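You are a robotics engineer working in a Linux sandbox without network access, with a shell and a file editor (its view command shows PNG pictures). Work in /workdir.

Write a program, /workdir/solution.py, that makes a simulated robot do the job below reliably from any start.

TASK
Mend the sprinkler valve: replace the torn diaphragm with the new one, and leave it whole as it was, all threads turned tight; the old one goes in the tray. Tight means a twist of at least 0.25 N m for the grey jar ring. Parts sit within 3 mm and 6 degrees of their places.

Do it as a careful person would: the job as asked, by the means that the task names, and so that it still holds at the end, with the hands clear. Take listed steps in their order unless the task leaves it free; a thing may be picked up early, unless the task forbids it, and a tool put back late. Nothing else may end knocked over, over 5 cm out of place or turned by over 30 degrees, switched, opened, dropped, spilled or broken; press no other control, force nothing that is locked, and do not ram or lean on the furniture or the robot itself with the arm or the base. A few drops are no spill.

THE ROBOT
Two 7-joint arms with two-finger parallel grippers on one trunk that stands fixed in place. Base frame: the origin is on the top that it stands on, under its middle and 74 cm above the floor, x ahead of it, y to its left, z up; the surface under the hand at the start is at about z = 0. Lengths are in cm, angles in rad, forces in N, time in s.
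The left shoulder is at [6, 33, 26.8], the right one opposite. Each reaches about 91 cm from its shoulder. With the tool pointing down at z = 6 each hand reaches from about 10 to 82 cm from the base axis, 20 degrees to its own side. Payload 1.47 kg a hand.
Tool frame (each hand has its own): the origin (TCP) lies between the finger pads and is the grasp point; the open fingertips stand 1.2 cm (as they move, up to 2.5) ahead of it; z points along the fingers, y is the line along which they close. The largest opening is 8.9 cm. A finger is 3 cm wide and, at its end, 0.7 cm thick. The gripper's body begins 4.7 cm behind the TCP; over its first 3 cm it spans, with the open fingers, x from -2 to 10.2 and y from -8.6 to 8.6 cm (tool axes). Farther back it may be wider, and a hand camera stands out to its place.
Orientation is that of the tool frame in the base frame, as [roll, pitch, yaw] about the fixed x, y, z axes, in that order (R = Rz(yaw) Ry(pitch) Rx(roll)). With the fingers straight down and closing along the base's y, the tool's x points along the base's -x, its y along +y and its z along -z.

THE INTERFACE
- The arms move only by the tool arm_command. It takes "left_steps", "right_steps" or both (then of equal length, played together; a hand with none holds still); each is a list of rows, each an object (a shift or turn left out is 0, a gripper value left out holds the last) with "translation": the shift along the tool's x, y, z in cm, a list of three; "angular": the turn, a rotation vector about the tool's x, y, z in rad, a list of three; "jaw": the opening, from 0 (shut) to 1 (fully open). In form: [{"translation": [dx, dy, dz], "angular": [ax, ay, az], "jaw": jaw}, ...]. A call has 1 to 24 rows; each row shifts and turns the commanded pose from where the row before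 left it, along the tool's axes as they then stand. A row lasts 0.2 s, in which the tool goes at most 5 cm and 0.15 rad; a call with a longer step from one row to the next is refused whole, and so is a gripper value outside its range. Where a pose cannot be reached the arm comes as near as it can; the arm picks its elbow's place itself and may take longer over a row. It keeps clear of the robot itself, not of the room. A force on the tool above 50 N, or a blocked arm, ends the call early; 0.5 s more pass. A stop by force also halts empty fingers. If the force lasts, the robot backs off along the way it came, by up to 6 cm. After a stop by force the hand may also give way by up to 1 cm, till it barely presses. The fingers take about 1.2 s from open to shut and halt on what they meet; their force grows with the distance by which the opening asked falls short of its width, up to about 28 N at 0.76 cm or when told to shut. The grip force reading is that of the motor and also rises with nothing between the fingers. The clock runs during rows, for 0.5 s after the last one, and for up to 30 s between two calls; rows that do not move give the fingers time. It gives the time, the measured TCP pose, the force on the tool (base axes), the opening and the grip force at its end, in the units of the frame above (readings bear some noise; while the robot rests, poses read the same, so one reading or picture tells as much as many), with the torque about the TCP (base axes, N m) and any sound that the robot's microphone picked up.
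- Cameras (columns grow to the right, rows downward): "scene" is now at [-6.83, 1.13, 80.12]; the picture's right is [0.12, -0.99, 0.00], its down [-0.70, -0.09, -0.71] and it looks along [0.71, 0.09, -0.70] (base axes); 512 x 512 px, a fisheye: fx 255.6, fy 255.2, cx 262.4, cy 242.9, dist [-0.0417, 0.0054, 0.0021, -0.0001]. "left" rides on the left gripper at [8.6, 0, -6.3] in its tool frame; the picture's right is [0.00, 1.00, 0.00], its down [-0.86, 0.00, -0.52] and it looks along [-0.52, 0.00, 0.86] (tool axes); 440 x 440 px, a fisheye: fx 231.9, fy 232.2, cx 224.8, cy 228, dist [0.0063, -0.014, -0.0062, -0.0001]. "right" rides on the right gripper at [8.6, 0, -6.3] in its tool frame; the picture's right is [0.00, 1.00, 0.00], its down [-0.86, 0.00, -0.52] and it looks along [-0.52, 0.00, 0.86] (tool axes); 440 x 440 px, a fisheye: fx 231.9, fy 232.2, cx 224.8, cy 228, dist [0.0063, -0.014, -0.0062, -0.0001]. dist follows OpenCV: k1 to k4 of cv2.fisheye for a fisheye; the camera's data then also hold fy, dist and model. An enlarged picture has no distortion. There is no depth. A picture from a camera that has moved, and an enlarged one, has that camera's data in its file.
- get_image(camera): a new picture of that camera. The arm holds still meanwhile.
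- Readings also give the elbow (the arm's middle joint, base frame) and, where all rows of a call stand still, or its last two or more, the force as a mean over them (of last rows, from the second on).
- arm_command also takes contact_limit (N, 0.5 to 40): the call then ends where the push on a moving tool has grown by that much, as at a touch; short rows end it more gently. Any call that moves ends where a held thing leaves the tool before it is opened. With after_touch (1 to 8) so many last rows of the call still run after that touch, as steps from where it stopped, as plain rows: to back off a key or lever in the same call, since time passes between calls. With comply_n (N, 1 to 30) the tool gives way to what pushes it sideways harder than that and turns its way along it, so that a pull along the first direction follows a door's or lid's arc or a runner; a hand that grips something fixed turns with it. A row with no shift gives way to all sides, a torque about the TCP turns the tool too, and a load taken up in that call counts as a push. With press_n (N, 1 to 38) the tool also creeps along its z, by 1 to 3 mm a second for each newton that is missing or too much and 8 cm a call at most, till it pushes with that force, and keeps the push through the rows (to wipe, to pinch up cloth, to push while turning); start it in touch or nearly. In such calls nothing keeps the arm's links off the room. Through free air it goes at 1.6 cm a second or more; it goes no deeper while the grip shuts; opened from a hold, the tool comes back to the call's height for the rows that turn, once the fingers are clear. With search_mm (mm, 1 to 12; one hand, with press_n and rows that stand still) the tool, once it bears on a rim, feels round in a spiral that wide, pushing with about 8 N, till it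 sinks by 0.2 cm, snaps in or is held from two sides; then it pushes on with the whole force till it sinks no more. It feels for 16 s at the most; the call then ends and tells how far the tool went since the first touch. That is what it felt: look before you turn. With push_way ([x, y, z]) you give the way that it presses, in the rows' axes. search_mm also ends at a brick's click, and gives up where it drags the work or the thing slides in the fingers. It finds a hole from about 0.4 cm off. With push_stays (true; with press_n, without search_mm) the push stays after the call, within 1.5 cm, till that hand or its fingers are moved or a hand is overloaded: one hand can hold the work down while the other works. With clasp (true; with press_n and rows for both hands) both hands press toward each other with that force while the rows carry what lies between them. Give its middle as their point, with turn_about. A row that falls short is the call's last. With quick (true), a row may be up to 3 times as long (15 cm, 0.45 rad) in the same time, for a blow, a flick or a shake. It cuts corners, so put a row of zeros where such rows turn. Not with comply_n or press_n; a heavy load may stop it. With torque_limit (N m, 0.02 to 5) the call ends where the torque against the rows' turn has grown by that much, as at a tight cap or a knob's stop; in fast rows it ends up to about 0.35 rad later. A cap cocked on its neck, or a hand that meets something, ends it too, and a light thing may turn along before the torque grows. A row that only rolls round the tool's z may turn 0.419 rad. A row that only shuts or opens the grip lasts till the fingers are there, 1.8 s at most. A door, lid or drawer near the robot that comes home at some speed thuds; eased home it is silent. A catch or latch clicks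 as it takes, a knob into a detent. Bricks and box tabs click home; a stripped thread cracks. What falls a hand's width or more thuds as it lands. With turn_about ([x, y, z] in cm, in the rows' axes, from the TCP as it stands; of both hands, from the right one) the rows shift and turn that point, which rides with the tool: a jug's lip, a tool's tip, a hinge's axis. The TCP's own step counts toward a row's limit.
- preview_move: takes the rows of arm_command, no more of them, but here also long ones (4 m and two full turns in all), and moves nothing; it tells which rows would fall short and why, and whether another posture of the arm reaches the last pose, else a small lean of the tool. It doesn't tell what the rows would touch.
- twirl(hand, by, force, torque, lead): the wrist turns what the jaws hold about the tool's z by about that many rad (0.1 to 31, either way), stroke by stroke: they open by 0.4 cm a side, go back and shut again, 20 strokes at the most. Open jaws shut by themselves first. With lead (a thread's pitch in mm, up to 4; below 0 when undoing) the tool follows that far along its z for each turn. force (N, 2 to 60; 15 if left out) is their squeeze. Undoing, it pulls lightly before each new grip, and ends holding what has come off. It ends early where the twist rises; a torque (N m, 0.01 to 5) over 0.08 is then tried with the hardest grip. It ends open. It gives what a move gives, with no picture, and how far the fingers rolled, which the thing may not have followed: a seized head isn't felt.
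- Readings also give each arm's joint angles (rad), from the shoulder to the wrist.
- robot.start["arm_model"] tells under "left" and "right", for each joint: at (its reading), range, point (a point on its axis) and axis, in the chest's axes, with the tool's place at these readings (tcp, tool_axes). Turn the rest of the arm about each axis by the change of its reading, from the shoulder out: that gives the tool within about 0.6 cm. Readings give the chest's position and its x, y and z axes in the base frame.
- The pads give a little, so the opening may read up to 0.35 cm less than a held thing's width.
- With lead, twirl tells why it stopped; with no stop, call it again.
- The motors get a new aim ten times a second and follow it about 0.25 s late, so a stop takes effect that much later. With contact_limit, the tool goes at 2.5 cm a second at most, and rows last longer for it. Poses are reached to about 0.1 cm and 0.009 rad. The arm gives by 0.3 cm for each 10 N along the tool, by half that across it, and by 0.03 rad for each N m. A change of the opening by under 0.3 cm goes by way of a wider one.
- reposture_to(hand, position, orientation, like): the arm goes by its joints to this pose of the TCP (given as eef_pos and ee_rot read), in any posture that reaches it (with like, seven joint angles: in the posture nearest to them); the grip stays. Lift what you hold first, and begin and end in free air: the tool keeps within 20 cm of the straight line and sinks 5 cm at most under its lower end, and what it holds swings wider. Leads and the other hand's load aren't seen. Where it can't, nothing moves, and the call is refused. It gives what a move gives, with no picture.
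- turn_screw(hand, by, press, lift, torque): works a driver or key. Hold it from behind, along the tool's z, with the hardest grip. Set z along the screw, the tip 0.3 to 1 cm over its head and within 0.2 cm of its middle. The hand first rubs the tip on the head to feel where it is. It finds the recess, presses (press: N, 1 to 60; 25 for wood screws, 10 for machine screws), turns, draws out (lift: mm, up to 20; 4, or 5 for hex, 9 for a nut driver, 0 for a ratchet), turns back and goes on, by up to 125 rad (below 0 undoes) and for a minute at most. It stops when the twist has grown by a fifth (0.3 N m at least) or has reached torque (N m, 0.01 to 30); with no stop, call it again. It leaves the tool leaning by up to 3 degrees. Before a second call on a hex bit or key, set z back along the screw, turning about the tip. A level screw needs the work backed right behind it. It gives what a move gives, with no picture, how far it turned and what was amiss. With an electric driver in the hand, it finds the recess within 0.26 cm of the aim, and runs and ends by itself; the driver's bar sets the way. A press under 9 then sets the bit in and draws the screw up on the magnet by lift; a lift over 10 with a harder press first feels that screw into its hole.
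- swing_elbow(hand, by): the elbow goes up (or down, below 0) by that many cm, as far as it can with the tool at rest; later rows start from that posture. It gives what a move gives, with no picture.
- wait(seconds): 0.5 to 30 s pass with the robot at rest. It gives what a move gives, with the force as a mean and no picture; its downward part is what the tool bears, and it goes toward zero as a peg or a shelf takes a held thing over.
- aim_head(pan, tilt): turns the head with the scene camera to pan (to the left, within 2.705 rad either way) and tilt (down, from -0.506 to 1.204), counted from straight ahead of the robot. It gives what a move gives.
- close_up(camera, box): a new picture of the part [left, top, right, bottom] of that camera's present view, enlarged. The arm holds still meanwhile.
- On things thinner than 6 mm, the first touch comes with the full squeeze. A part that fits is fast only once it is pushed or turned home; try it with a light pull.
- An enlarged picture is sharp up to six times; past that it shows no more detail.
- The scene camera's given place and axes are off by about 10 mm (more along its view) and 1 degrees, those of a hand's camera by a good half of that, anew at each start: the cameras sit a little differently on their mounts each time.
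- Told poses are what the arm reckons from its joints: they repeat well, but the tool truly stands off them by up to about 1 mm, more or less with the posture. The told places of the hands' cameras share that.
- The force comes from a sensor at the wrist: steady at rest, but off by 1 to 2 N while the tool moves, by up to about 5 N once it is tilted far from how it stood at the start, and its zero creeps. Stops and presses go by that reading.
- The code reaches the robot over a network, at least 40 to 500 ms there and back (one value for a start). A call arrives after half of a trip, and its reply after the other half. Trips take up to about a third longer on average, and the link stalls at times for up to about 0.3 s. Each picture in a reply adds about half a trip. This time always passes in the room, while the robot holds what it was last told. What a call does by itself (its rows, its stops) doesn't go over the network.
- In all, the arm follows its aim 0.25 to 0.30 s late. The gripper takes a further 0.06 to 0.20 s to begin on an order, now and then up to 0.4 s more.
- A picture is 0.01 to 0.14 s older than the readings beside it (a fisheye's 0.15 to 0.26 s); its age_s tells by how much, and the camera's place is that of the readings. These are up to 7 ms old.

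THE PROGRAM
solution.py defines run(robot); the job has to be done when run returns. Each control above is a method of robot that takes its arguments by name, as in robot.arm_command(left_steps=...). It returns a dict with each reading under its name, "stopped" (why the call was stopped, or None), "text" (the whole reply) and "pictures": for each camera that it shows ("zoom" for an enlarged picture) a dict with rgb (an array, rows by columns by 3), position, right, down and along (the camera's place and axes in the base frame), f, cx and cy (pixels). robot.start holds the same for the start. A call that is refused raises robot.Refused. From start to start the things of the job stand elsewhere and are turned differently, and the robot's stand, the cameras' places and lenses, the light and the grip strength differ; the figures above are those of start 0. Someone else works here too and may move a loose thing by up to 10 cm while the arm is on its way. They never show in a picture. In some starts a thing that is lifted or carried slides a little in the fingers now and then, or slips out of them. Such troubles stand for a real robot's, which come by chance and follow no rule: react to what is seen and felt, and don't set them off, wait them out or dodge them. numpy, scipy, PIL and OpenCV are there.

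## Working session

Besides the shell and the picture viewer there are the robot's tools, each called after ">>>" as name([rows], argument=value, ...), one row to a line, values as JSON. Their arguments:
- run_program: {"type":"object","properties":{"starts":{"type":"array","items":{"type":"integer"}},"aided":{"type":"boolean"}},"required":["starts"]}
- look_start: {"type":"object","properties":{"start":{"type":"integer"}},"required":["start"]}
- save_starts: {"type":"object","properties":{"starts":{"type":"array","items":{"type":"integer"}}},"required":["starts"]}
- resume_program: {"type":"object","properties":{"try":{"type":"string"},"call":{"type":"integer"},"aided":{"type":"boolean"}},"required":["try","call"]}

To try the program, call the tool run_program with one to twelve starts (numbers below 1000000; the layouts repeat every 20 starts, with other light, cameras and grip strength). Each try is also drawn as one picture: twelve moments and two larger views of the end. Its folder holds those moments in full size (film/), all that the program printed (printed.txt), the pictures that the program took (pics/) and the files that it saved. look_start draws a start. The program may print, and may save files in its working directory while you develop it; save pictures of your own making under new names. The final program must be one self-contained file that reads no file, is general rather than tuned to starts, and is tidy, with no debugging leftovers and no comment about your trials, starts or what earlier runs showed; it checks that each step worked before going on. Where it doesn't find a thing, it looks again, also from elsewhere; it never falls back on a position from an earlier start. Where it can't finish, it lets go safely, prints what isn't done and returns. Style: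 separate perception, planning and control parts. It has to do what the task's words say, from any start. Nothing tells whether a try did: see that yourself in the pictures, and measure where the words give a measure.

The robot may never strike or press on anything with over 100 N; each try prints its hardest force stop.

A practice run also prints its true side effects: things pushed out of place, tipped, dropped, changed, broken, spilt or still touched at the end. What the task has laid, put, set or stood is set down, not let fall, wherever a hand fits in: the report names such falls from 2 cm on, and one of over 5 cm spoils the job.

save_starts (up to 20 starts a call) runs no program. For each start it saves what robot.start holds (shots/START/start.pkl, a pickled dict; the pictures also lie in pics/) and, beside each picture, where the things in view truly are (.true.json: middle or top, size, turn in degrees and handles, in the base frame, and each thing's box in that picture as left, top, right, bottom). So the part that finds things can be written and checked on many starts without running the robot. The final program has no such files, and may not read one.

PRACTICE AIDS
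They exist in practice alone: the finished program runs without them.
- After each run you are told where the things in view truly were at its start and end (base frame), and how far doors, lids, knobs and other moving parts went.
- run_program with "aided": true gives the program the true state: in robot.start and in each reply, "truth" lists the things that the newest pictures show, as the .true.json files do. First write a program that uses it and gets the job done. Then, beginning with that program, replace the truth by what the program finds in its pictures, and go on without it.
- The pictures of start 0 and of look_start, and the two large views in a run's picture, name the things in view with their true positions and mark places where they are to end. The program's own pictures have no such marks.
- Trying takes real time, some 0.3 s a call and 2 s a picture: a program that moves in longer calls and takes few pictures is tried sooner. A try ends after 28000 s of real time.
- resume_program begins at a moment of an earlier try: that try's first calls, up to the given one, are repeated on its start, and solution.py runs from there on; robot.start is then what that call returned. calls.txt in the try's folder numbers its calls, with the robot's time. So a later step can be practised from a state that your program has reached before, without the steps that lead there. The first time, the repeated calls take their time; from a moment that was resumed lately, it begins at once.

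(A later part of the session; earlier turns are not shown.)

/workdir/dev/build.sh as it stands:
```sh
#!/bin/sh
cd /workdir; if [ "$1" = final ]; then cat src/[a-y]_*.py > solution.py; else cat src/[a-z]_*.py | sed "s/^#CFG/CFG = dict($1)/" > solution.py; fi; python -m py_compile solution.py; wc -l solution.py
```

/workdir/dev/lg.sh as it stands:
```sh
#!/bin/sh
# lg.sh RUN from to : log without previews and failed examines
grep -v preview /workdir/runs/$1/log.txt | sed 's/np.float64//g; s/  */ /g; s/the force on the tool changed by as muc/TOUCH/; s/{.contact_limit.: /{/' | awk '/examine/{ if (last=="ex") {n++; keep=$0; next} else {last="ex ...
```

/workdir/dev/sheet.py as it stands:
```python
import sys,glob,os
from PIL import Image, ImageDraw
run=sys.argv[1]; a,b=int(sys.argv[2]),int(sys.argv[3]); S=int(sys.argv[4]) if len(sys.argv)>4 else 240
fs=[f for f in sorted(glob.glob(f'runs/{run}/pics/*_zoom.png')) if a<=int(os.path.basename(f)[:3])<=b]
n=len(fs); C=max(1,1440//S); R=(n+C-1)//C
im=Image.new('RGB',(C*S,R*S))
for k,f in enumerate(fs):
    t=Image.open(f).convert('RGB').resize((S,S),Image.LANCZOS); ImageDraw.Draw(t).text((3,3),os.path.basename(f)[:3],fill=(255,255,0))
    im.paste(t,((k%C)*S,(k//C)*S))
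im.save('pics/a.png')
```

View /workdir/pics/a.png

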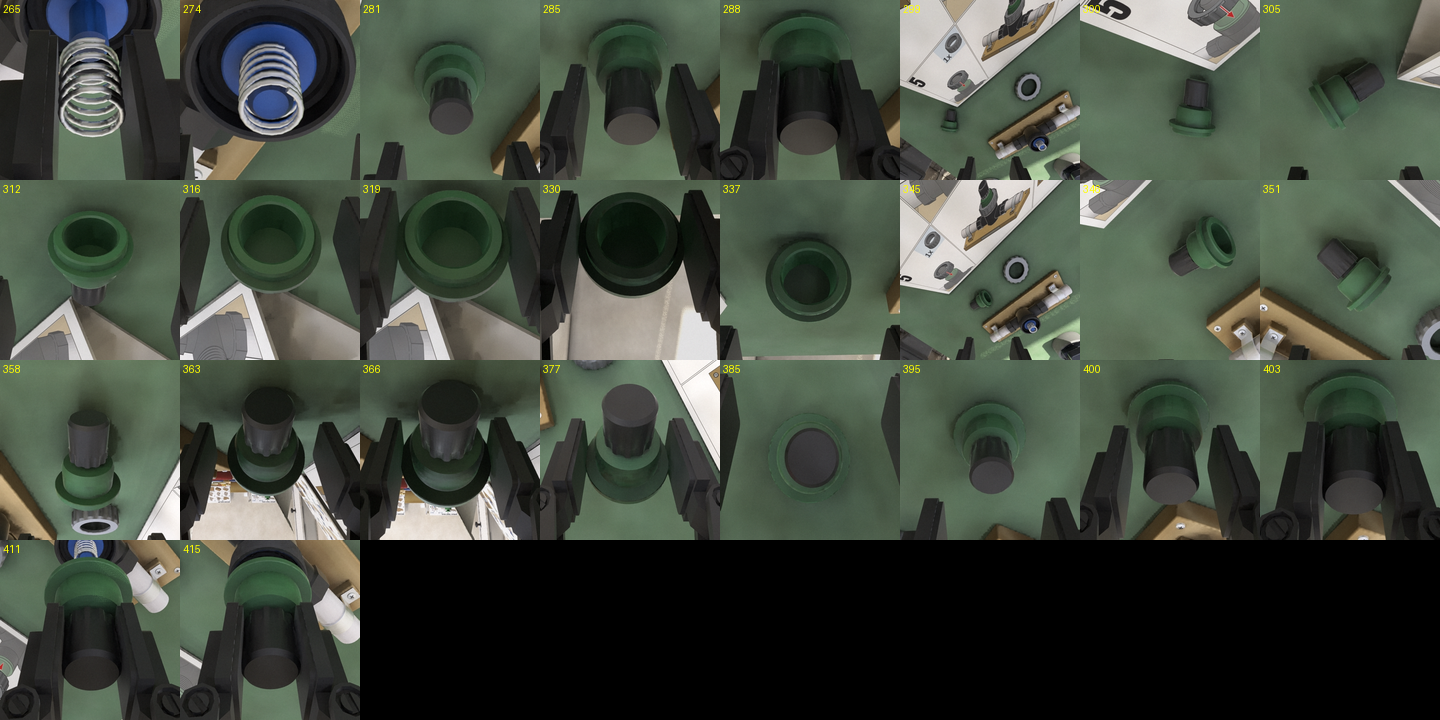

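```bash
cd /workdir && python dev/sheet.py 046_start207 270 410 160 && cp pics/a.png pics/b.png && python dev/sheet.py 046_start202 115 225 160 && python - <<'E'
from PIL import Image
a,b=Image.open('/workdir/pics/b.png'),Image.open('/workdir/pics/a.png')
im=Image.new('RGB',(a.width,a.height+b.height+10)); im.paste(a,(0,0)); im.paste(b,(0,a.height+10)); im.save('/workdir/pics/a.png')
E
```

```text
(no output)
```

View /workdir/pics/a.png

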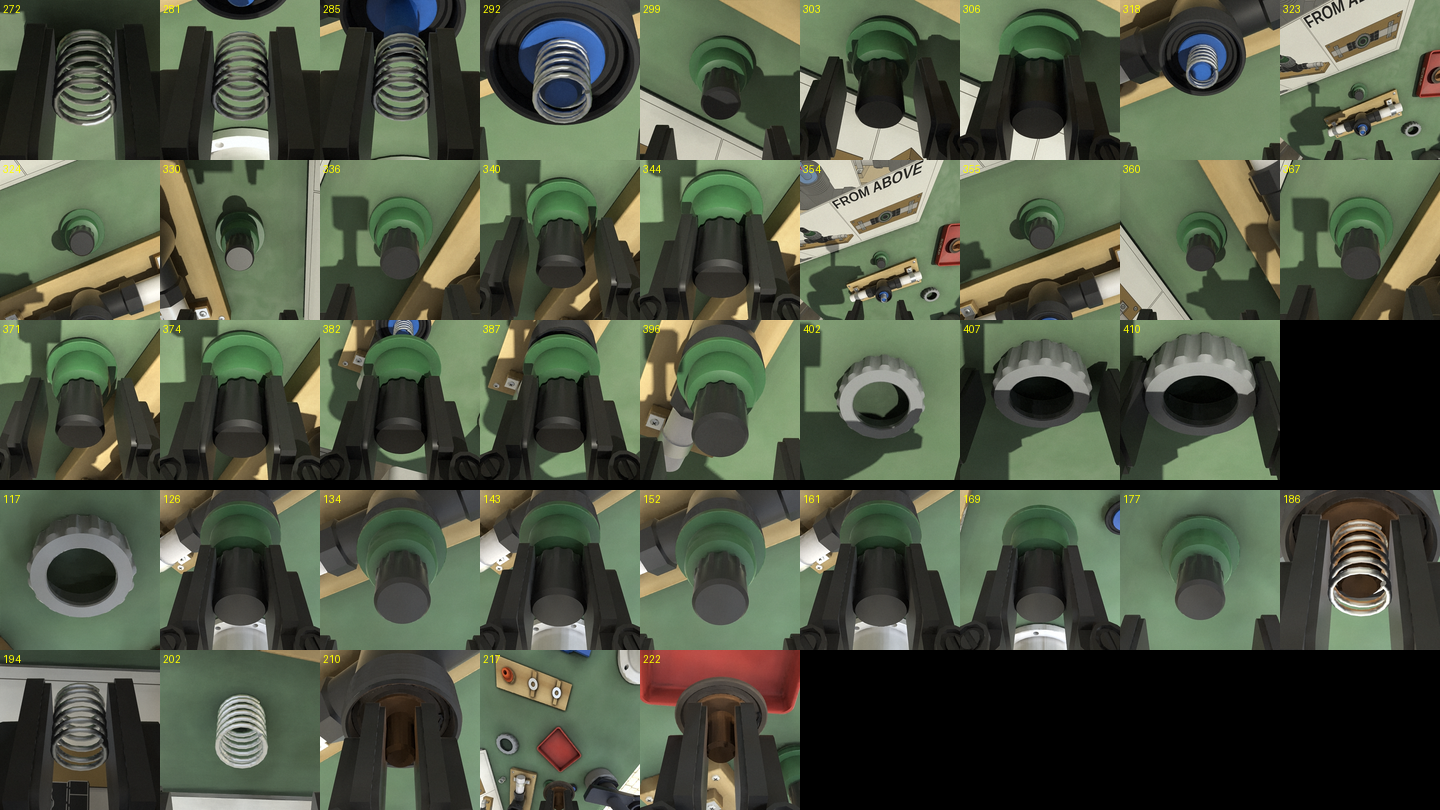

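```bash
cd /workdir && sh dev/build.sh "p=0.06,drops=3,tilt=0.0,valve=0.5,seed=7,mover=0.2"
```

```text
2056 solution.py
```

>>> run_program(starts=[207,208,305,316,322,338], aided=true)

```text
start 207: the program ran to its end; ended at 609 s after 365 calls; force stops 0; side effects: none; picture: runs/048_start207/film.png
truly, at the start (base frame, cm): new diaphragm middle [24.7, 15.7, 1.6], turned 148.0 degrees; green valve bonnet middle [32.5, 21.0, 11.1], turned -90.0 degrees; grey jar ring middle [32.5, 21.0, 8.7], turned -90.0 degrees; scrap tray top [35.9, -2.9, 0.4], turned 161.0 degrees; tray middle [35.9, -2.9, 1.2], turned 161.0 degrees; valve leaflet middle [57.3, 25.7, 13.3], turned -95.0 degrees; saddle washer middle [32.5, -15.0, 1.7], turned -90.0 degrees; saddle washer middle [27.0, -15.0, 1.7], turned -90.0 degrees; orange grommet middle [38.0, -15.0, 1.9], turned -90.0 degrees; washer board middle [32.5, -15.0, 0.8], turned -90.0 degrees
truly, at the end (base frame, cm): new diaphragm middle [32.5, 21.0, 8.7], turned 138.0 degrees; green valve bonnet middle [32.5, 21.0, 11.1], turned -85.0 degrees; grey jar ring middle [32.5, 21.0, 8.7], turned -65.0 degrees; torn diaphragm middle [36.1, -2.8, 2.0], turned -173.0 degrees; scrap tray top [35.9, -2.9, 0.4], turned 161.0 degrees; drilled pipe middle [42.6, -44.0, 2.5], turned -90.0 degrees; saddle leaflet middle [60.9, -44.0, 13.3], turned -90.0 degrees; pipe rest middle [42.5, -44.0, 1.1], turned -90.0 degrees; saddle outlet middle [27.5, -63.0, 2.2], turned -90.0 degrees; valve leaflet middle [57.3, 25.7, 13.3], turned -95.0 degrees
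take out the bonnet: the jar ring slipped out of the fingers
The valve is mended and the torn diaphragm is in the tray.

start 208: the program ran to its end; ended at 591 s after 404 calls; force stops 0; side effects: none; picture: runs/048_start208/film.png
truly, at the start (base frame, cm): new diaphragm middle [14.8, 2.9, 1.6], turned -62.0 degrees; green valve bonnet middle [22.5, 16.0, 11.1], turned -90.0 degrees; grey jar ring middle [22.5, 16.0, 8.7], turned -90.0 degrees; scrap tray top [12.8, -9.2, 0.4], turned 160.0 degrees; valve leaflet middle [41.6, 25.3, 13.3], turned -76.0 degrees; orange grommet middle [28.0, -20.0, 1.9], turned -90.0 degrees
truly, at the end (base frame, cm): new diaphragm middle [22.5, 16.0, 8.7], turned -80.0 degrees; green valve bonnet middle [22.5, 16.0, 11.1], turned -82.0 degrees; grey jar ring middle [22.5, 16.0, 8.7], turned 93.0 degrees; torn diaphragm middle [12.7, -9.4, 2.0], turned -153.0 degrees; scrap tray top [12.8, -9.2, 0.4], turned 160.0 degrees; saddle leaflet middle [50.9, -49.0, 13.3], turned -90.0 degrees; drilled pipe middle [32.6, -49.0, 2.5], turned -90.0 degrees; pipe rest middle [32.5, -49.0, 1.1], turned -90.0 degrees; valve leaflet middle [41.6, 25.3, 13.3], turned -76.0 degrees; saddle bolt middle [28.5, -33.0, 1.5], turned -90.0 degrees
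The valve is mended and the torn diaphragm is in the tray.

start 305: the program ran to its end; ended at 636 s after 397 calls; force stops 0; side effects: none; picture: runs/048_start305/film.png
truly, at the start (base frame, cm): new diaphragm middle [39.7, 10.6, 1.6], turned 137.0 degrees; green valve bonnet middle [32.5, 21.0, 11.1], turned -90.0 degrees; grey jar ring middle [32.5, 21.0, 8.7], turned -90.0 degrees; scrap tray top [19.6, -2.8, 0.4], turned 130.0 degrees; valve leaflet middle [55.8, 17.5, 13.3], turned -96.0 degrees; orange grommet middle [38.0, -15.0, 1.9], turned -90.0 degrees; saddle washer middle [32.5, -15.0, 1.7], turned -90.0 degrees; washer board middle [32.5, -15.0, 0.8], turned -90.0 degrees; saddle bolt middle [38.5, -22.5, 1.5], turned -90.0 degrees; saddle washer middle [27.0, -15.0, 1.7], turned -90.0 degrees; tray middle [19.6, -2.8, 1.2], turned 130.0 degrees; saddle bolt middle [38.5, -28.0, 1.5], turned -90.0 degrees; lower saddle half middle [27.5, -24.5, 1.0], turned -90.0 degrees
truly, at the end (base frame, cm): new diaphragm middle [32.5, 21.0, 8.7], turned 174.0 degrees; green valve bonnet middle [32.5, 21.0, 11.1], turned -110.0 degrees; grey jar ring middle [32.5, 21.0, 8.7], turned -80.0 degrees; torn diaphragm middle [19.6, -3.2, 2.0], turned 156.0 degrees; scrap tray top [19.6, -2.8, 0.4], turned 130.0 degrees; drilled pipe middle [42.6, -44.0, 2.5], turned -90.0 degrees; saddle leaflet middle [60.9, -44.0, 13.3], turned -90.0 degrees; pipe rest middle [42.5, -44.0, 1.1], turned -90.0 degrees; saddle outlet middle [27.5, -63.0, 2.2], turned -90.0 degrees; saddle bolt middle [38.5, -28.0, 1.5], turned -90.0 degrees
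take out the spring: the bonnet slipped out of the fingers
put the torn diaphragm in the tray: the torn diaphragm slipped out of the fingers
The valve is mended and the torn diaphragm is in the tray.

start 316: the program ran to its end; ended at 654 s after 441 calls; force stops 0; side effects: none; picture: runs/048_start316/film.png
truly, at the start (base frame, cm): new diaphragm middle [6.9, -12.4, 1.6], turned 36.0 degrees; green valve bonnet middle [22.5, 6.0, 11.1], turned -90.0 degrees; grey jar ring middle [22.5, 6.0, 8.7], turned -90.0 degrees; scrap tray top [27.5, -15.4, 0.4], turned -117.0 degrees; valve leaflet middle [50.3, 0.2, 13.3], turned -95.0 degrees; tray middle [27.5, -15.4, 1.2], turned -117.0 degrees; orange grommet middle [28.0, -30.0, 1.9], turned -90.0 degrees; saddle washer middle [22.5, -30.0, 1.7], turned -90.0 degrees; washer board middle [22.5, -30.0, 0.8], turned -90.0 degrees; saddle washer middle [17.0, -30.0, 1.7], turned -90.0 degrees; saddle bolt middle [28.5, -37.5, 1.5], turned -90.0 degrees; saddle bolt middle [28.5, -43.0, 1.5], turned -90.0 degrees; lower saddle half middle [17.5, -39.5, 1.0], turned -90.0 degrees
truly, at the end (base frame, cm): new diaphragm middle [22.5, 6.0, 8.7], turned 34.0 degrees; green valve bonnet middle [22.5, 6.0, 11.1], turned -91.0 degrees; grey jar ring middle [22.5, 6.0, 8.7], turned 100.0 degrees; torn diaphragm middle [27.6, -15.5, 2.0], turned -54.0 degrees; scrap tray top [27.5, -15.4, 0.4], turned -117.0 degrees; saddle leaflet middle [50.9, -59.0, 13.3], turned -90.0 degrees; drilled pipe middle [32.6, -59.0, 2.5], turned -90.0 degrees; pipe rest middle [32.5, -59.0, 1.1], turned -90.0 degrees; saddle bolt middle [28.5, -43.0, 1.5], turned -90.0 degrees; saddle bolt middle [28.5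, -37.5, 1.5], turned -90.0 degrees; orange grommet middle [28.0, -30.0, 1.9], turned -90.0 degrees; lower saddle half middle [17.5, -39.5, 1.0], turned -90.0 degrees
take out the bonnet: the jar ring slipped out of the fingers
The valve is mended and the torn diaphragm is in the tray.

start 322: the program ran to its end; ended at 589 s after 476 calls; force stops 0; side effects: zv worn was dropped, not set down; picture: runs/048_start322/film.png
truly, at the start (base frame, cm): new diaphragm middle [8.5, 6.4, 1.6], turned 159.0 degrees; green valve bonnet middle [27.5, 16.0, 11.1], turned -90.0 degrees; grey jar ring middle [27.5, 16.0, 8.7], turned -90.0 degrees; scrap tray top [17.5, -6.9, 0.4], turned 148.0 degrees; valve leaflet middle [46.4, 21.7, 13.3], turned -80.0 degrees; orange grommet middle [33.0, -20.0, 1.9], turned -90.0 degrees; saddle washer middle [27.5, -20.0, 1.7], turned -90.0 degrees; washer board middle [27.5, -20.0, 0.8], turned -90.0 degrees; saddle bolt middle [33.5, -27.5, 1.5], turned -90.0 degrees; tray middle [17.5, -6.9, 1.2], turned 148.0 degrees; saddle washer middle [22.0, -20.0, 1.7], turned -90.0 degrees
truly, at the end (base frame, cm): new diaphragm middle [27.5, 16.0, 8.7], turned 77.0 degrees; valve spring middle [27.5, 16.0, 9.6], turned -84.0 degrees; green valve bonnet middle [49.8, -24.4, 2.9], turned -113.0 degrees; grey jar ring middle [36.2, 5.9, 1.0], turned -163.0 degrees; torn diaphragm middle [17.4, -6.9, 2.0], turned -123.0 degrees; scrap tray top [17.5, -6.9, 0.4], turned 148.0 degrees; saddle leaflet middle [56.0, -49.2, 13.3], turned -90.0 degrees; orange grommet middle [33.0, -20.0, 1.9], turned -90.0 degrees; drilled pipe middle [37.6, -49.0, 2.5], turned -90.0 degrees; saddle bolt middle [33.5, -27.5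, 1.5], turned -90.0 degrees; pipe rest middle [37.5, -49.0, 1.1], turned -90.0 degrees; saddle bolt middle [33.5, -33.0, 1.5], turned -90.0 degrees; washer board middle [27.5, -20.0, 0.8], turned -90.0 degrees; lower saddle half middle [22.5, -29.5, 1.0], turned -90.0 degrees; saddle outlet middle [22.5, -68.0, 2.2], turned -90.0 degrees; tray middle [17.5, -6.9, 1.2], turned 148.0 degrees
take out the bonnet: the jar ring slipped out of the fingers
take out the spring: the bonnet slipped out of the fingers
put the torn diaphragm in the tray: the torn diaphragm slipped out of the fingers
put in the bonnet: the left arm fell short
put in the bonnet: the left arm fell short
put in the bonnet: the left arm fell short
put in the bonnet: the left arm fell short
put in the bonnet: the left arm fell short
put in the bonnet: the left arm fell short
the left arm fell short
Not done: put in the bonnet; put in the jar ring; tighten the ring; check the tray

start 338: the program ran to its end; ended at 1090 s after 730 calls; force stops 0; side effects: none; picture: runs/048_start338/film.png
truly, at the start (base frame, cm): new diaphragm middle [11.2, -2.3, 1.6], turned -122.0 degrees; green valve bonnet middle [27.5, 11.0, 11.1], turned -90.0 degrees; grey jar ring middle [27.5, 11.0, 8.7], turned -90.0 degrees; scrap tray top [25.0, -15.1, 0.4], turned 91.0 degrees; valve leaflet middle [47.3, 16.8, 13.3], turned -86.0 degrees; orange grommet middle [33.0, -25.0, 1.9], turned -90.0 degrees; tray middle [25.0, -15.1, 1.2], turned 91.0 degrees; saddle washer middle [27.5, -25.0, 1.7], turned -90.0 degrees; washer board middle [27.5, -25.0, 0.8], turned -90.0 degrees; saddle washer middle [22.0, -25.0, 1.7], turned -90.0 degrees
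truly, at the end (base frame, cm): new diaphragm middle [27.5, 11.0, 8.7], turned -144.0 degrees; green valve bonnet middle [27.5, 11.0, 11.1], turned 124.0 degrees; grey jar ring middle [27.5, 11.0, 8.7], turned 162.0 degrees; torn diaphragm middle [24.8, -15.1, 2.0], turned -40.0 degrees; scrap tray top [24.7, -15.2, 0.4], turned 93.0 degrees; saddle leaflet middle [55.9, -54.0, 13.3], turned -90.0 degrees; drilled pipe middle [37.6, -54.0, 2.5], turned -90.0 degrees; pipe rest middle [37.5, -54.0, 1.1], turned -90.0 degrees; saddle bolt middle [33.5, -38.0, 1.5], turned -90.0 degrees
take out the bonnet: the jar ring slipped out of the fingers
take out the spring: the bonnet slipped out of the fingers
put in the bonnet: the bonnet was not found
The valve is mended and the torn diaphragm is in the tray.
```

```bash
cd /workdir && sh dev/lg.sh 048_start322 20 140 200 | cut -c1-200 | tail -92; grep -n "preview" runs/048_start322/log.txt | tail -12 | cut -c1-170
```

```text
 #179 examine [26.05 16.47 8.35] [0.52 0.36 0.4 0.5 0.27 0.47 0.36] [27.98 15.8 10.96] lean 1 TRUE [49.8, -24.4, 2.9] foot 0.0 tilt 0
 #184 wide [14. -0.04] 3
 #185 examine [23.2 5.26 0. ] [0.27 0.28 0.23 0.28 0.32 0.29 0.26] [25.65 9.57 3.24] lean 82 yaw 6 TRUE [49.8, -24.4, 2.9] foot 0.0 tilt 0
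   ... 1 more
 #187 examine [23.81 6.87 1.6 ] [0.32 0.28 0.26 0.33 0.33 0.31 0.29] [25.84 9.96 3.11] lean 83 yaw -0 TRUE [49.8, -24.4, 2.9] foot 0.0 tilt 0
 #192 wide [36. 31.96] 3
 #193 examine [22.4 20.66 0. ] [0.45 0.25 0.14 0.45 0.38 0.38 0.38] [26.4 17.12 3.22] lean 16 yaw 147 TRUE [49.8, -24.4, 2.9] foot 0.0 tilt 0
   ... 3 more
 #201 examine [28.34 16.75 8.35] [0.5 0.4 0.34 0.52 0.31 0.39 0.35] [28.58 15.69 10.95] lean 17 yaw -7 TRUE [49.8, -24.4, 2.9] foot 0.0 tilt 0
 fused 0.5 [28.52 15.65 10.94] lean 16 yaw -12
 #204 NOTE low elbow [-20.09, 34.59, 41.1] [19.53, 25.48, 28.49] [-3.138, -0.005, 0.246]
 #209 wide [14. 31.96] 1
 #210 examine [23.41 24.87 1.6 ] [0.27 0.3 0.26 0.27 0.24 0.26 0.24] [26.19 25.3 2.79] lean 99 yaw 0 TRUE [49.8, -24.4, 2.9] foot 0.0 tilt 0
 #219 wide [ 36. -18.04] 1
 #220 examine [ 51.04 -24.97 0. ] [0.82 0.29 0.5 0.53 0.31 0.59 0.52] [ 50.01 -24.45 2.91] lean 0 TRUE [49.8, -24.4, 2.9] foot 0.0 tilt 0
   ... 0 more
 #230 examine [ 50.01 -24.45 0. ] [0.86 0.34 0.44 0.53 0.33 0.38 0.43] [ 49.98 -24.44 2.91] lean 0 TRUE [49.8, -24.4, 2.9] foot 0.0 tilt 0
 fused 0.83 [ 49.99 -24.44 2.92] lean 0
 fused 0.57 [ 50.07 -24.53 2.98] lean 4
 fused 0.83 [ 49.99 -24.44 2.92] lean 0
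#230 t320.7 take_from_valve spring
#235 t331.9 take spring [27.61 15.96 8.5 ] width 1.68 kind 0
 #238 sight spring OK 0.67 [27.6 16.04 8.5 ] d [-0.01 0.08 0. ] lean 0 TRUE [27.5, 16.1, 9.6] foot 8.5 tilt 0
 kind 0 gap 1.66 tilt 0.0 twist -0.08 elbow [-3.09, 37.51, 54.81]
#239 t337.8 set_down [17.5 7.5 0. ]
 #245 held spring slid 0.68 [17.43 7.58 6.38] d [ 0. -0.02 -0.01] lean 1 TRUE [17.4, 7.6, 7.5] foot 6.4 tilt 0
 #248 t351.1 left {2.5} [17.55, 7.37, 3.03] F [-0.6, -0.3, 0.6] gap 1.66 TOUCH
#248 t351.1 release
 tilt 0.0 twist 0.09 elbow [3.8, 31.6, 56.49]
 #252 sight spring OK 0.61 [17.61 7.38 -0. ] d [ 0.02 -0.04 -0. ] lean 0 TRUE [17.5, 7.4, 1.1] foot 0.0 tilt 0
#252 t354.8 take_from_valve torn diaphragm
#257 t361.4 take torn diaphragm [27.61 15.96 7.1 ] width 1.20 kind 0
 #260 sight torn diaphragm OK 0.49 [27.59 16. 7.1 ] d [-0.02 0.05 0. ] lean 0 TRUE [27.5, 16.0, 8.7] foot 7.1 tilt 0
 kind 0 gap 1.18 tilt 0.0 twist -0.08 elbow [-3.41, 37.31, 54.7]
#261 t366.7 discard
#261 t366.7 find_tray
 [17.5 -7. ]
#266 t372.7 set_down [17.5 -7. 0.4]
NOTE inject drop of torn diaphragm at [17.35 -6.89 24. ] tilt 0
 #270 t377.5 left {} [17.35, -6.89, 23.99] F [-0.3, -0.3, 0.3] gap 0.0 injected
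 !! set_down Dropped the torn diaphragm slipped out of the fingers
 !! discard Dropped the torn diaphragm slipped out of the fingers
#270 t377.5 search torn diaphragm
 #276 wide [17.46 -6.97] 3
 #277 examine [ 8.73 -3.96 0. ] [0.85 0.41 0.5 0.87 0.52 0.45 0.51 0.51] [ 9.23 -4.37 1.61] lean 0 TRUE [9.1, -4.3, 1.6] foot 0.0 tilt 0
   ... 0 more
 #282 examine [ 9.23 -4.37 0. ] [0.87 0.4 0.62 0.87 0.37 0.38 0.46 0.45] [ 9.23 -4.35 1.62] lean 1 TRUE [9.1, -4.3, 1.6] foot 0.0 tilt 0
 fused 0.85 [ 9.23 -4.36 1.62] lean 0
 fused 0.86 [ 9.23 -4.36 1.63] lean 0
 fused 0.85 [ 9.23 -4.36 1.62] lean 0
 fused 0.86 [ 9.23 -4.36 1.63] lean 0
#282 t388.7 discard
#282 t388.7 pick_up torn diaphragm
 #289 sight torn diaphragm OK 0.87 [ 9.26 -4.33 0. ] d [0.02 0.02 0. ] lean 0 TRUE [9.1, -4.3, 1.6] foot 0.0 tilt 0
 #293 sight torn diaphragm OK 0.72 [ 9.23 -4.34 0. ] d [-0.02 -0. 0. ] lean 0 TRUE [9.1, -4.3, 1.6] foot 0.0 tilt 0
#293 t407.3 take torn diaphragm [ 9.23 -4.34 0. ] width 1.20 kind 0
 #296 sight torn diaphragm OK 0.57 [ 9.25 -4.3 0. ] d [0.01 0.03 0. ] lean 0 TRUE [9.1, -4.2, 1.6] foot 0.0 tilt 0
 kind 0 gap 1.18 tilt -0.0 twist 1.13 elbow [9.09, 26.31, 55.59]
#298 t413.2 find_tray
 [17.5 -7. ]
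#303 t418.4 set_down [17.5 -7. 0.4]
 #308 held torn diaphragm slid 0.54 [17.56 -6.93 6.92] d [ 0. -0.01 -0.04] lean 0 TRUE [17.4, -6.9, 8.5] foot 6.9 tilt 0
 #311 t431.1 left {2.5} [17.43, -6.88, 4.86] F [-0.4, -0.3, 0.6] gap 1.18 TOUCH
#311 t431.1 release
 tilt -0.0 twist -0.6 elbow [11.2, 24.4, 54.8]
 #315 sight torn diaphragm OK 0.79 [17.55 -7.01 0.4 ] d [-0.03 -0.01 0. ] lean 0 TRUE [17.4, -6.9, 2.0] foot 0.4 tilt 0
#315 t434.8 check_tray
#315 t434.8 find_tray
 [17.5 -7. ]
 #321 sight torn diaphragm OK 0.9 [17.57 -7. 0.4 ] d [ 0.02 0.01 -0. ] lean 0 TRUE [17.4, -6.9, 2.0] foot 0.4 tilt 0
#321 t439.9 pick_up new diaphragm
 #327 sight new diaphragm OK 0.89 [8.56 6.31 0. ] d [0.31 0.31 0. ] lean 0 TRUE [8.5, 6.4, 1.6] foot 0.0 tilt 0
 #331 sight new diaphragm OK 0.72 [8.55 6.27 0. ] d [-0.01 -0.04 0. ] lean 0 TRUE [8.5, 6.4, 1.6] foot 0.0 tilt 0
#331 t454.2 take new diaphragm [8.55 6.27 0. ] width 1.20 kind 0
 #334 sight new diaphragm OK 0.61 [8.55 6.25 0. ] d [-0. -0.02 0. ] lean 0 TRUE [8.5, 6.3, 1.6] foot 0.0 tilt 0
 kind 0 gap 1.18 tilt -0.0 twist 1.6 elbow [-8.89, 35.2, 52.5]
#336 t460.3 insert
 #342 held new diaphragm slid 0.67 [27.7 15.95 12.34] d [ 0. -0.03 -0.05] lean 0 TRUE [27.6, 16.0, 13.9] foot 12.3 tilt 1
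 #346 held new diaphragm slid 0.67 [27.6 15.98 8.52] d [0. 0. 0.] lean 0 TRUE [27.5, 16.0, 10.1] foot 8.5 tilt 0
#347 t473.4 line_up [27.61 15.96 7.1 ]
 err [-0.01 0.02] z 8.62
 #349 t478.0 left {2.5} [27.48, 16.0, 11.58] F [-0.4, -0.4, 0.4] gap 1.18 TOUCH
#349 t478.0 release
 tilt -0.0 twist -0.05 elbow [-2.61, 37.9, 54.91]
 #353 sight new diaphragm OK 0.83 [27.66 15.91 7.18] d [ 0.05 -0.05 0.08] lean 0 TRUE [27.5, 16.0, 8.7] foot 7.1 tilt 0
#353 t481.5 pick_up spring
 #359 sight spring OK 0.63 [17.62 7.44 0. ] d [0.01 0.06 0. ] lean 0 TRUE [17.5, 7.4, 1.1] foot 0.0 tilt 0
 #363 sight spring OK 0.78 [17.59 7.41 0. ] d [-0.03 -0.03 0. ] lean 0 TRUE [17.5, 7.4, 1.1] foot 0.0 tilt 0
#363 t493.3 take spring [17.59 7.41 0. ] width 1.68 kind 0
 #366 sight spring OK 0.67 [17.63 7.46 0. ] d [0.04 0.05 0. ] lean 0 TRUE [17.5, 7.5, 1.1] foot 0.0 tilt 0
 kind 0 gap 1.66 tilt 0.0 twist 0.12 elbow [3.99, 31.88, 56.5]
#368 t499.5 insert
222:  #460 preview left hand would fall short: row 3 (row 3: the arm is stretched; short by 4.0 cm and 0.0 rad; another posture of the arm reaches th
225:  #462 preview left hand would fall short: row 1 (row 1: the arm is stretched; short by 3.8 cm and 0.0 rad; another posture of the arm reaches th
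228:  #465 preview left hand would fall short: row 1, 2, 3, 4, 5, 6, 7, 8 (row 1: the arm is stretched; short by 0.6 cm and 0.279 rad; another postur
229:  #466 preview left hand would fall short: row 1, 2, 3 (row 1: the arm is stretched; short by 2.5 cm and 0.506 rad; another posture of the arm re
230:  #467 preview left hand would fall short: row 1, 2, 3, 4, 5, 6, 7, 8, 9 (row 1: the arm is stretched; short by 1.0 cm and 0.401 rad; another pos
231:  #468 preview left hand would fall short: row 1, 2 (row 1: the arm is stretched; short by 6.7 cm and 0.07 rad; another posture of the arm reache
232:  #469 preview left hand would fall short: row 1, 2, 3, 4, 5, 6, 7, 8 (row 1: the arm is stretched; short by 0.8 cm and 0.401 rad; another postur
233:  #470 preview left hand would fall short: row 1, 2, 3 (row 1: the arm is stretched; short by 2.5 cm and 0.506 rad; another posture of the arm re
234:  #471 preview left hand would fall short: row 1, 2, 3, 4, 5, 6, 7, 8, 9 (row 1: the arm is stretched; short by 1.2 cm and 0.471 rad; another pos
235:  #472 preview left hand would fall short: row 1, 2, 3, 4, 5, 6, 7, 8 (row 1: the arm is stretched; short by 0.6 cm and 0.279 rad; another postur
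236:  #473 preview left hand would fall short: row 1 (row 1: the arm is stretched; short by 3.7 cm and 0.0 rad; another posture of the arm reaches th
239:  #475 preview left hand would fall short: row 1 (row 1: the arm is stretched; short by 3.6 cm and 0.0 rad; another posture of the arm reaches th
```

View /workdir/runs/048_start322/film.png

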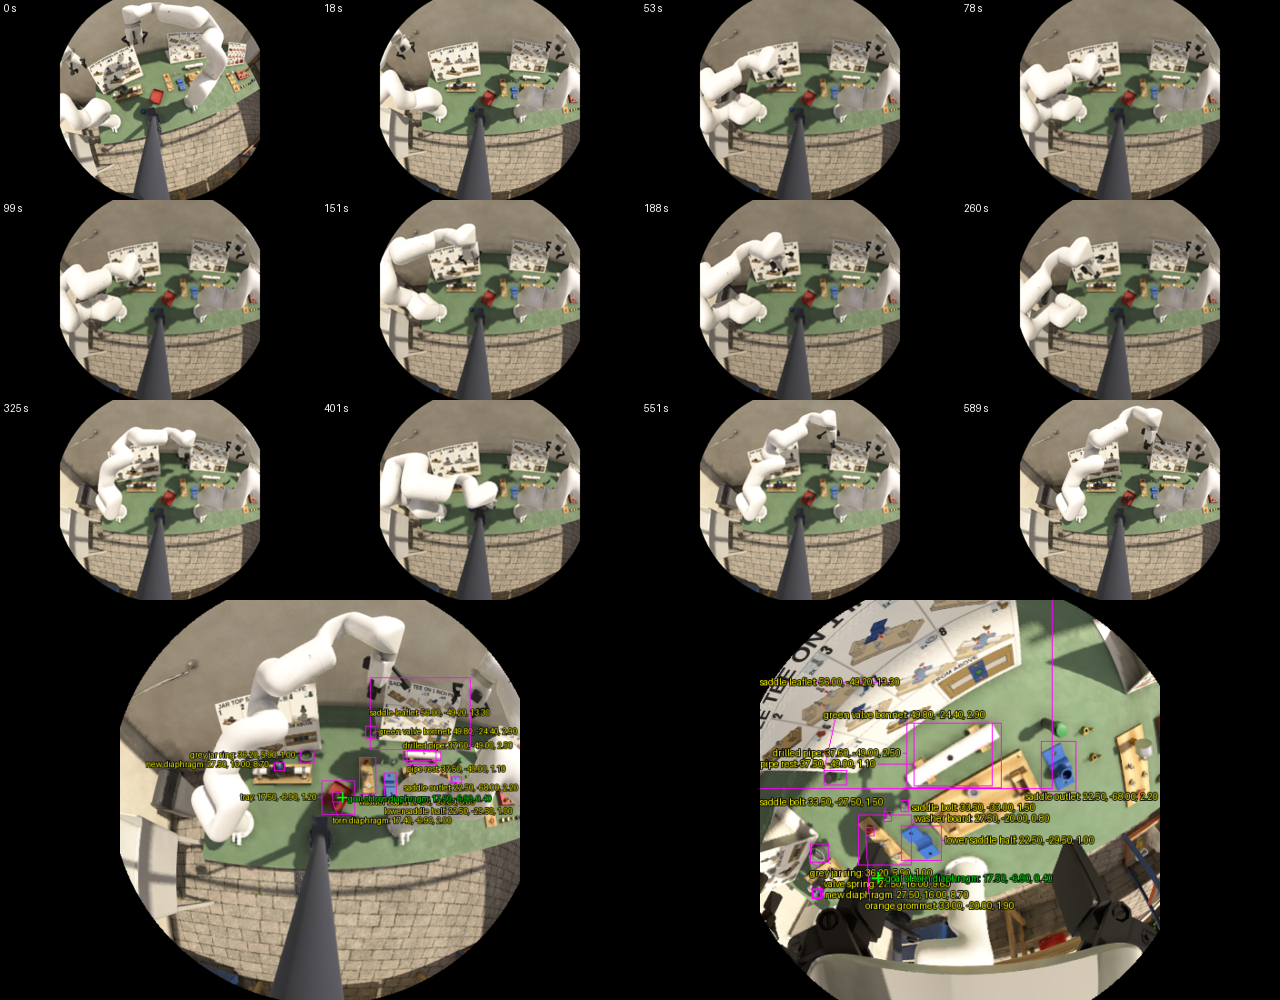

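```bash
cd /workdir && sed 's/np.float64//g; s/  */ /g; s/left hand would fall short//' runs/048_start322/log.txt | awk '/pick_up bonnet/{f=1} f' | head -48 | cut -c1-210; grep -n "inject" runs/048_start322/log.txt runs/048_start338/log.txt
```

```text
#385 t520.8 pick_up bonnet
NOTE belief moved [ 0.69 -1.74]
 #394 sight bonnet OK 0.8 [ 49.93 -24.46 0. ] d [-0.74 1.74 0. ] lean 0 TRUE [49.8, -24.4, 2.9] foot 0.0 tilt 0
 #397 preview : row 3, 4, 5, 6, 7, 8, 9 (row 3: the arm is stretched; short by 0.1 cm and 0.297 rad; another posture o
 #398 preview : row 2 (row 2: the arm is stretched; short by 0.8 cm and 0.192 rad; another posture of the arm reaches 
 #399 preview : row 2, 3 (row 2: the arm is stretched; short by 0.5 cm and 0.192 rad; another posture of the arm reach
 #400 preview : row 3, 4, 5, 6, 7, 8, 9 (row 3: the arm is stretched; short by 0.2 cm and 0.262 rad; another posture o
 #401 preview : row 3, 4, 5, 6, 7, 8 (row 3: the arm is stretched; short by 0.2 cm and 0.244 rad; another posture of t
 #402 preview : row 3, 4, 5, 6, 7, 8, 9 (row 3: the arm is stretched; short by 0.1 cm and 0.244 rad; another posture o
 #403 preview : row 2 (row 2: the arm is stretched; short by 0.9 cm and 0.209 rad; another posture of the arm reaches 
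 #404 preview : row 2, 3 (row 2: the arm is stretched; short by 0.5 cm and 0.192 rad; another posture of the arm reach
 #405 preview : row 3 (row 3: the arm is stretched; short by 6.4 cm and 0.0 rad; another posture of the arm reaches th
 #406 NOTE low elbow [24.29, 12.09, 37.5] [50.61, -24.46, 29.42] [3.137, 0.281, 1.569]
 #406 t541.2 left {} [50.61, -24.46, 29.42] F [-0.2, -0.4, 0.1] gap 4.03 left hand out of reach, approached as far as the arm can: row 4 (row 4: the arm is stretched; short by 2.5 cm and 0.0 rad)
 !! pick_up FellShort the left arm fell short
#406 t541.2 pick_up bonnet
 #408 preview : row 1, 2, 3, 4, 5, 6, 7 (row 1: the arm is stretched; short by 0.2 cm and 0.471 rad; another posture o
 #409 preview : row 1, 2 (row 1: the arm is stretched; short by 1.7 cm and 0.384 rad; another posture of the arm reach
 #410 preview : row 1, 2, 3 (row 1: the arm is stretched; short by 1.1 cm and 0.349 rad; another posture of the arm re
 #411 preview : row 1, 2, 3, 4, 5, 6, 7 (row 1: the arm is stretched; short by 0.1 cm and 0.471 rad; another posture o
 #412 preview : row 1, 2, 3, 4, 5, 6 (row 1: the arm is stretched; short by 0.4 cm and 0.471 rad; another posture of t
 #413 preview : row 1, 2, 3, 4, 5, 6, 7 (row 1: the arm is stretched; short by 0.3 cm and 0.454 rad; another posture o
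 #414 preview : row 1, 2 (row 1: the arm is stretched; short by 1.8 cm and 0.384 rad; another posture of the arm reach
 #415 preview : row 1, 2 (row 1: the arm is stretched; short by 1.2 cm and 0.367 rad; another posture of the arm reach
 #416 preview : row 1 (row 1: the arm is stretched; short by 6.1 cm and 0.0 rad; another posture of the arm reaches th
 #417 t544.7 left {} [50.59, -24.42, 29.53] F [-0.1, -0.2, 0.5] gap 4.03 left hand out of reach, approached as far as the arm can: row 1 (row 1: the arm is stretched; short by 3.1 cm and 0.0 rad)
 !! pick_up FellShort the left arm fell short
 #418 preview : row 1 (row 1: the arm is stretched; short by 6.2 cm and 0.0 rad; another posture of the arm reaches th
 #419 t545.7 left {} [50.47, -24.32, 29.95] F [-0.2, -0.2, 0.2] gap 4.03 left hand out of reach, approached as far as the arm can: row 1 (row 1: the arm is stretched; short by 2.9 cm and 0.0 rad)
#419 t545.7 pick_up bonnet
NOTE belief moved [-3.2 5.84]
 #421 preview : row 1, 2, 3, 4 (row 1: the arm is stretched; short by 1.4 cm and 0.436 rad; another posture of the arm
 #422 preview : row 1, 2, 3, 4, 5, 6, 7 (row 1: the arm is stretched; short by 0.8 cm and 0.471 rad; another posture o
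 #423 preview : row 1, 2, 3 (row 1: the arm is stretched; short by 1.5 cm and 0.367 rad; another posture of the arm re
 #424 preview : row 1, 2, 3, 4, 5, 6, 7, 8 (row 1: the arm is stretched; short by 0.7 cm and 0.471 rad; another postur
 #425 preview : row 1, 2 (row 1: the arm is stretched; short by 2.1 cm and 0.244 rad; another posture of the arm reach
 #426 preview : row 1, 2, 3, 4, 5, 6, 7, 8, 9, 10, 11, 12, 13 (row 1: the arm is stretched; short by 0.5 cm and 0.471 
 #436 sight bonnet NO 0.15 [ 46.58 -21.1 0. ] d [-0.14 -2.48 0. ] lean 0 TRUE [49.8, -24.4, 2.9] foot 0.0 tilt 0
#436 t557.5 search bonnet
 #443 wide [ 46.73 -18.62] 1
 #444 examine [ 49.77 -24.42 0. ] [0.84 0.37 0.63 0.68 0.35 0.51 0.59] [ 49.99 -24.47 2.9 ] lean 0 TRUE [49.8, -24.4, 2.9] foot 0.0 tilt 0
 #450 examine [ 49.99 -24.47 0. ] [0.82 0.34 0.43 0.58 0.32 0.39 0.49] [ 49.94 -24.51 2.89] lean 0 TRUE [49.8, -24.4, 2.9] foot 0.0 tilt 0
 fused 0.81 [ 49.98 -24.49 2.79] lean 0
 fused 0.5 [ 49.99 -24.36 0.22] lean 176 yaw -175
 fused 0.57 [ 49.92 -24.32 2.85] lean 5
 fused 0.81 [ 49.98 -24.49 2.79] lean 0
 fused 0.52 [ 49.39 -24.66 3.11] lean 18 yaw -163
 #452 preview : row 3 (row 3: the arm is stretched; short by 0.8 cm and 0.14 rad; another posture of the arm reaches t
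runs/048_start322/log.txt:13:NOTE inject drop of jar ring at [30.25  5.86 20.46] tilt 0
runs/048_start322/log.txt:14:  #89 t138.8 left {} [30.24, 5.87, 20.46] F [-0.4, -0.1, 0.0] gap 0.0 injected
runs/048_start322/log.txt:28:NOTE inject drop of bonnet at [28.58 11.52 20.17] tilt 0
runs/048_start322/log.txt:29:  #115 t176.7 left {} [28.56, 11.52, 20.17] F [-0.6, -0.2, 0.1] gap 0.0 injected
runs/048_start322/log.txt:106:NOTE inject drop of torn diaphragm at [17.35 -6.89 24.  ] tilt 0
runs/048_start322/log.txt:107:  #270 t377.5 left {} [17.35, -6.89, 23.99] F [-0.3, -0.3, 0.3] gap 0.0 injected
runs/048_start338/log.txt:15:NOTE inject drop of jar ring at [27.5  11.07 20.47] tilt 0
runs/048_start338/log.txt:16:  #100 t183.9 left {} [27.52, 11.05, 20.5] F [-0.1, -0.5, 0.3] gap 0.0 injected
runs/048_start338/log.txt:52:NOTE inject drop of bonnet at [28.49  8.8  20.22] tilt 0
runs/048_start338/log.txt:53:  #176 t303.2 left {} [28.49, 8.82, 20.21] F [-0.1, -0.4, 0.3] gap 0.0 injected
```

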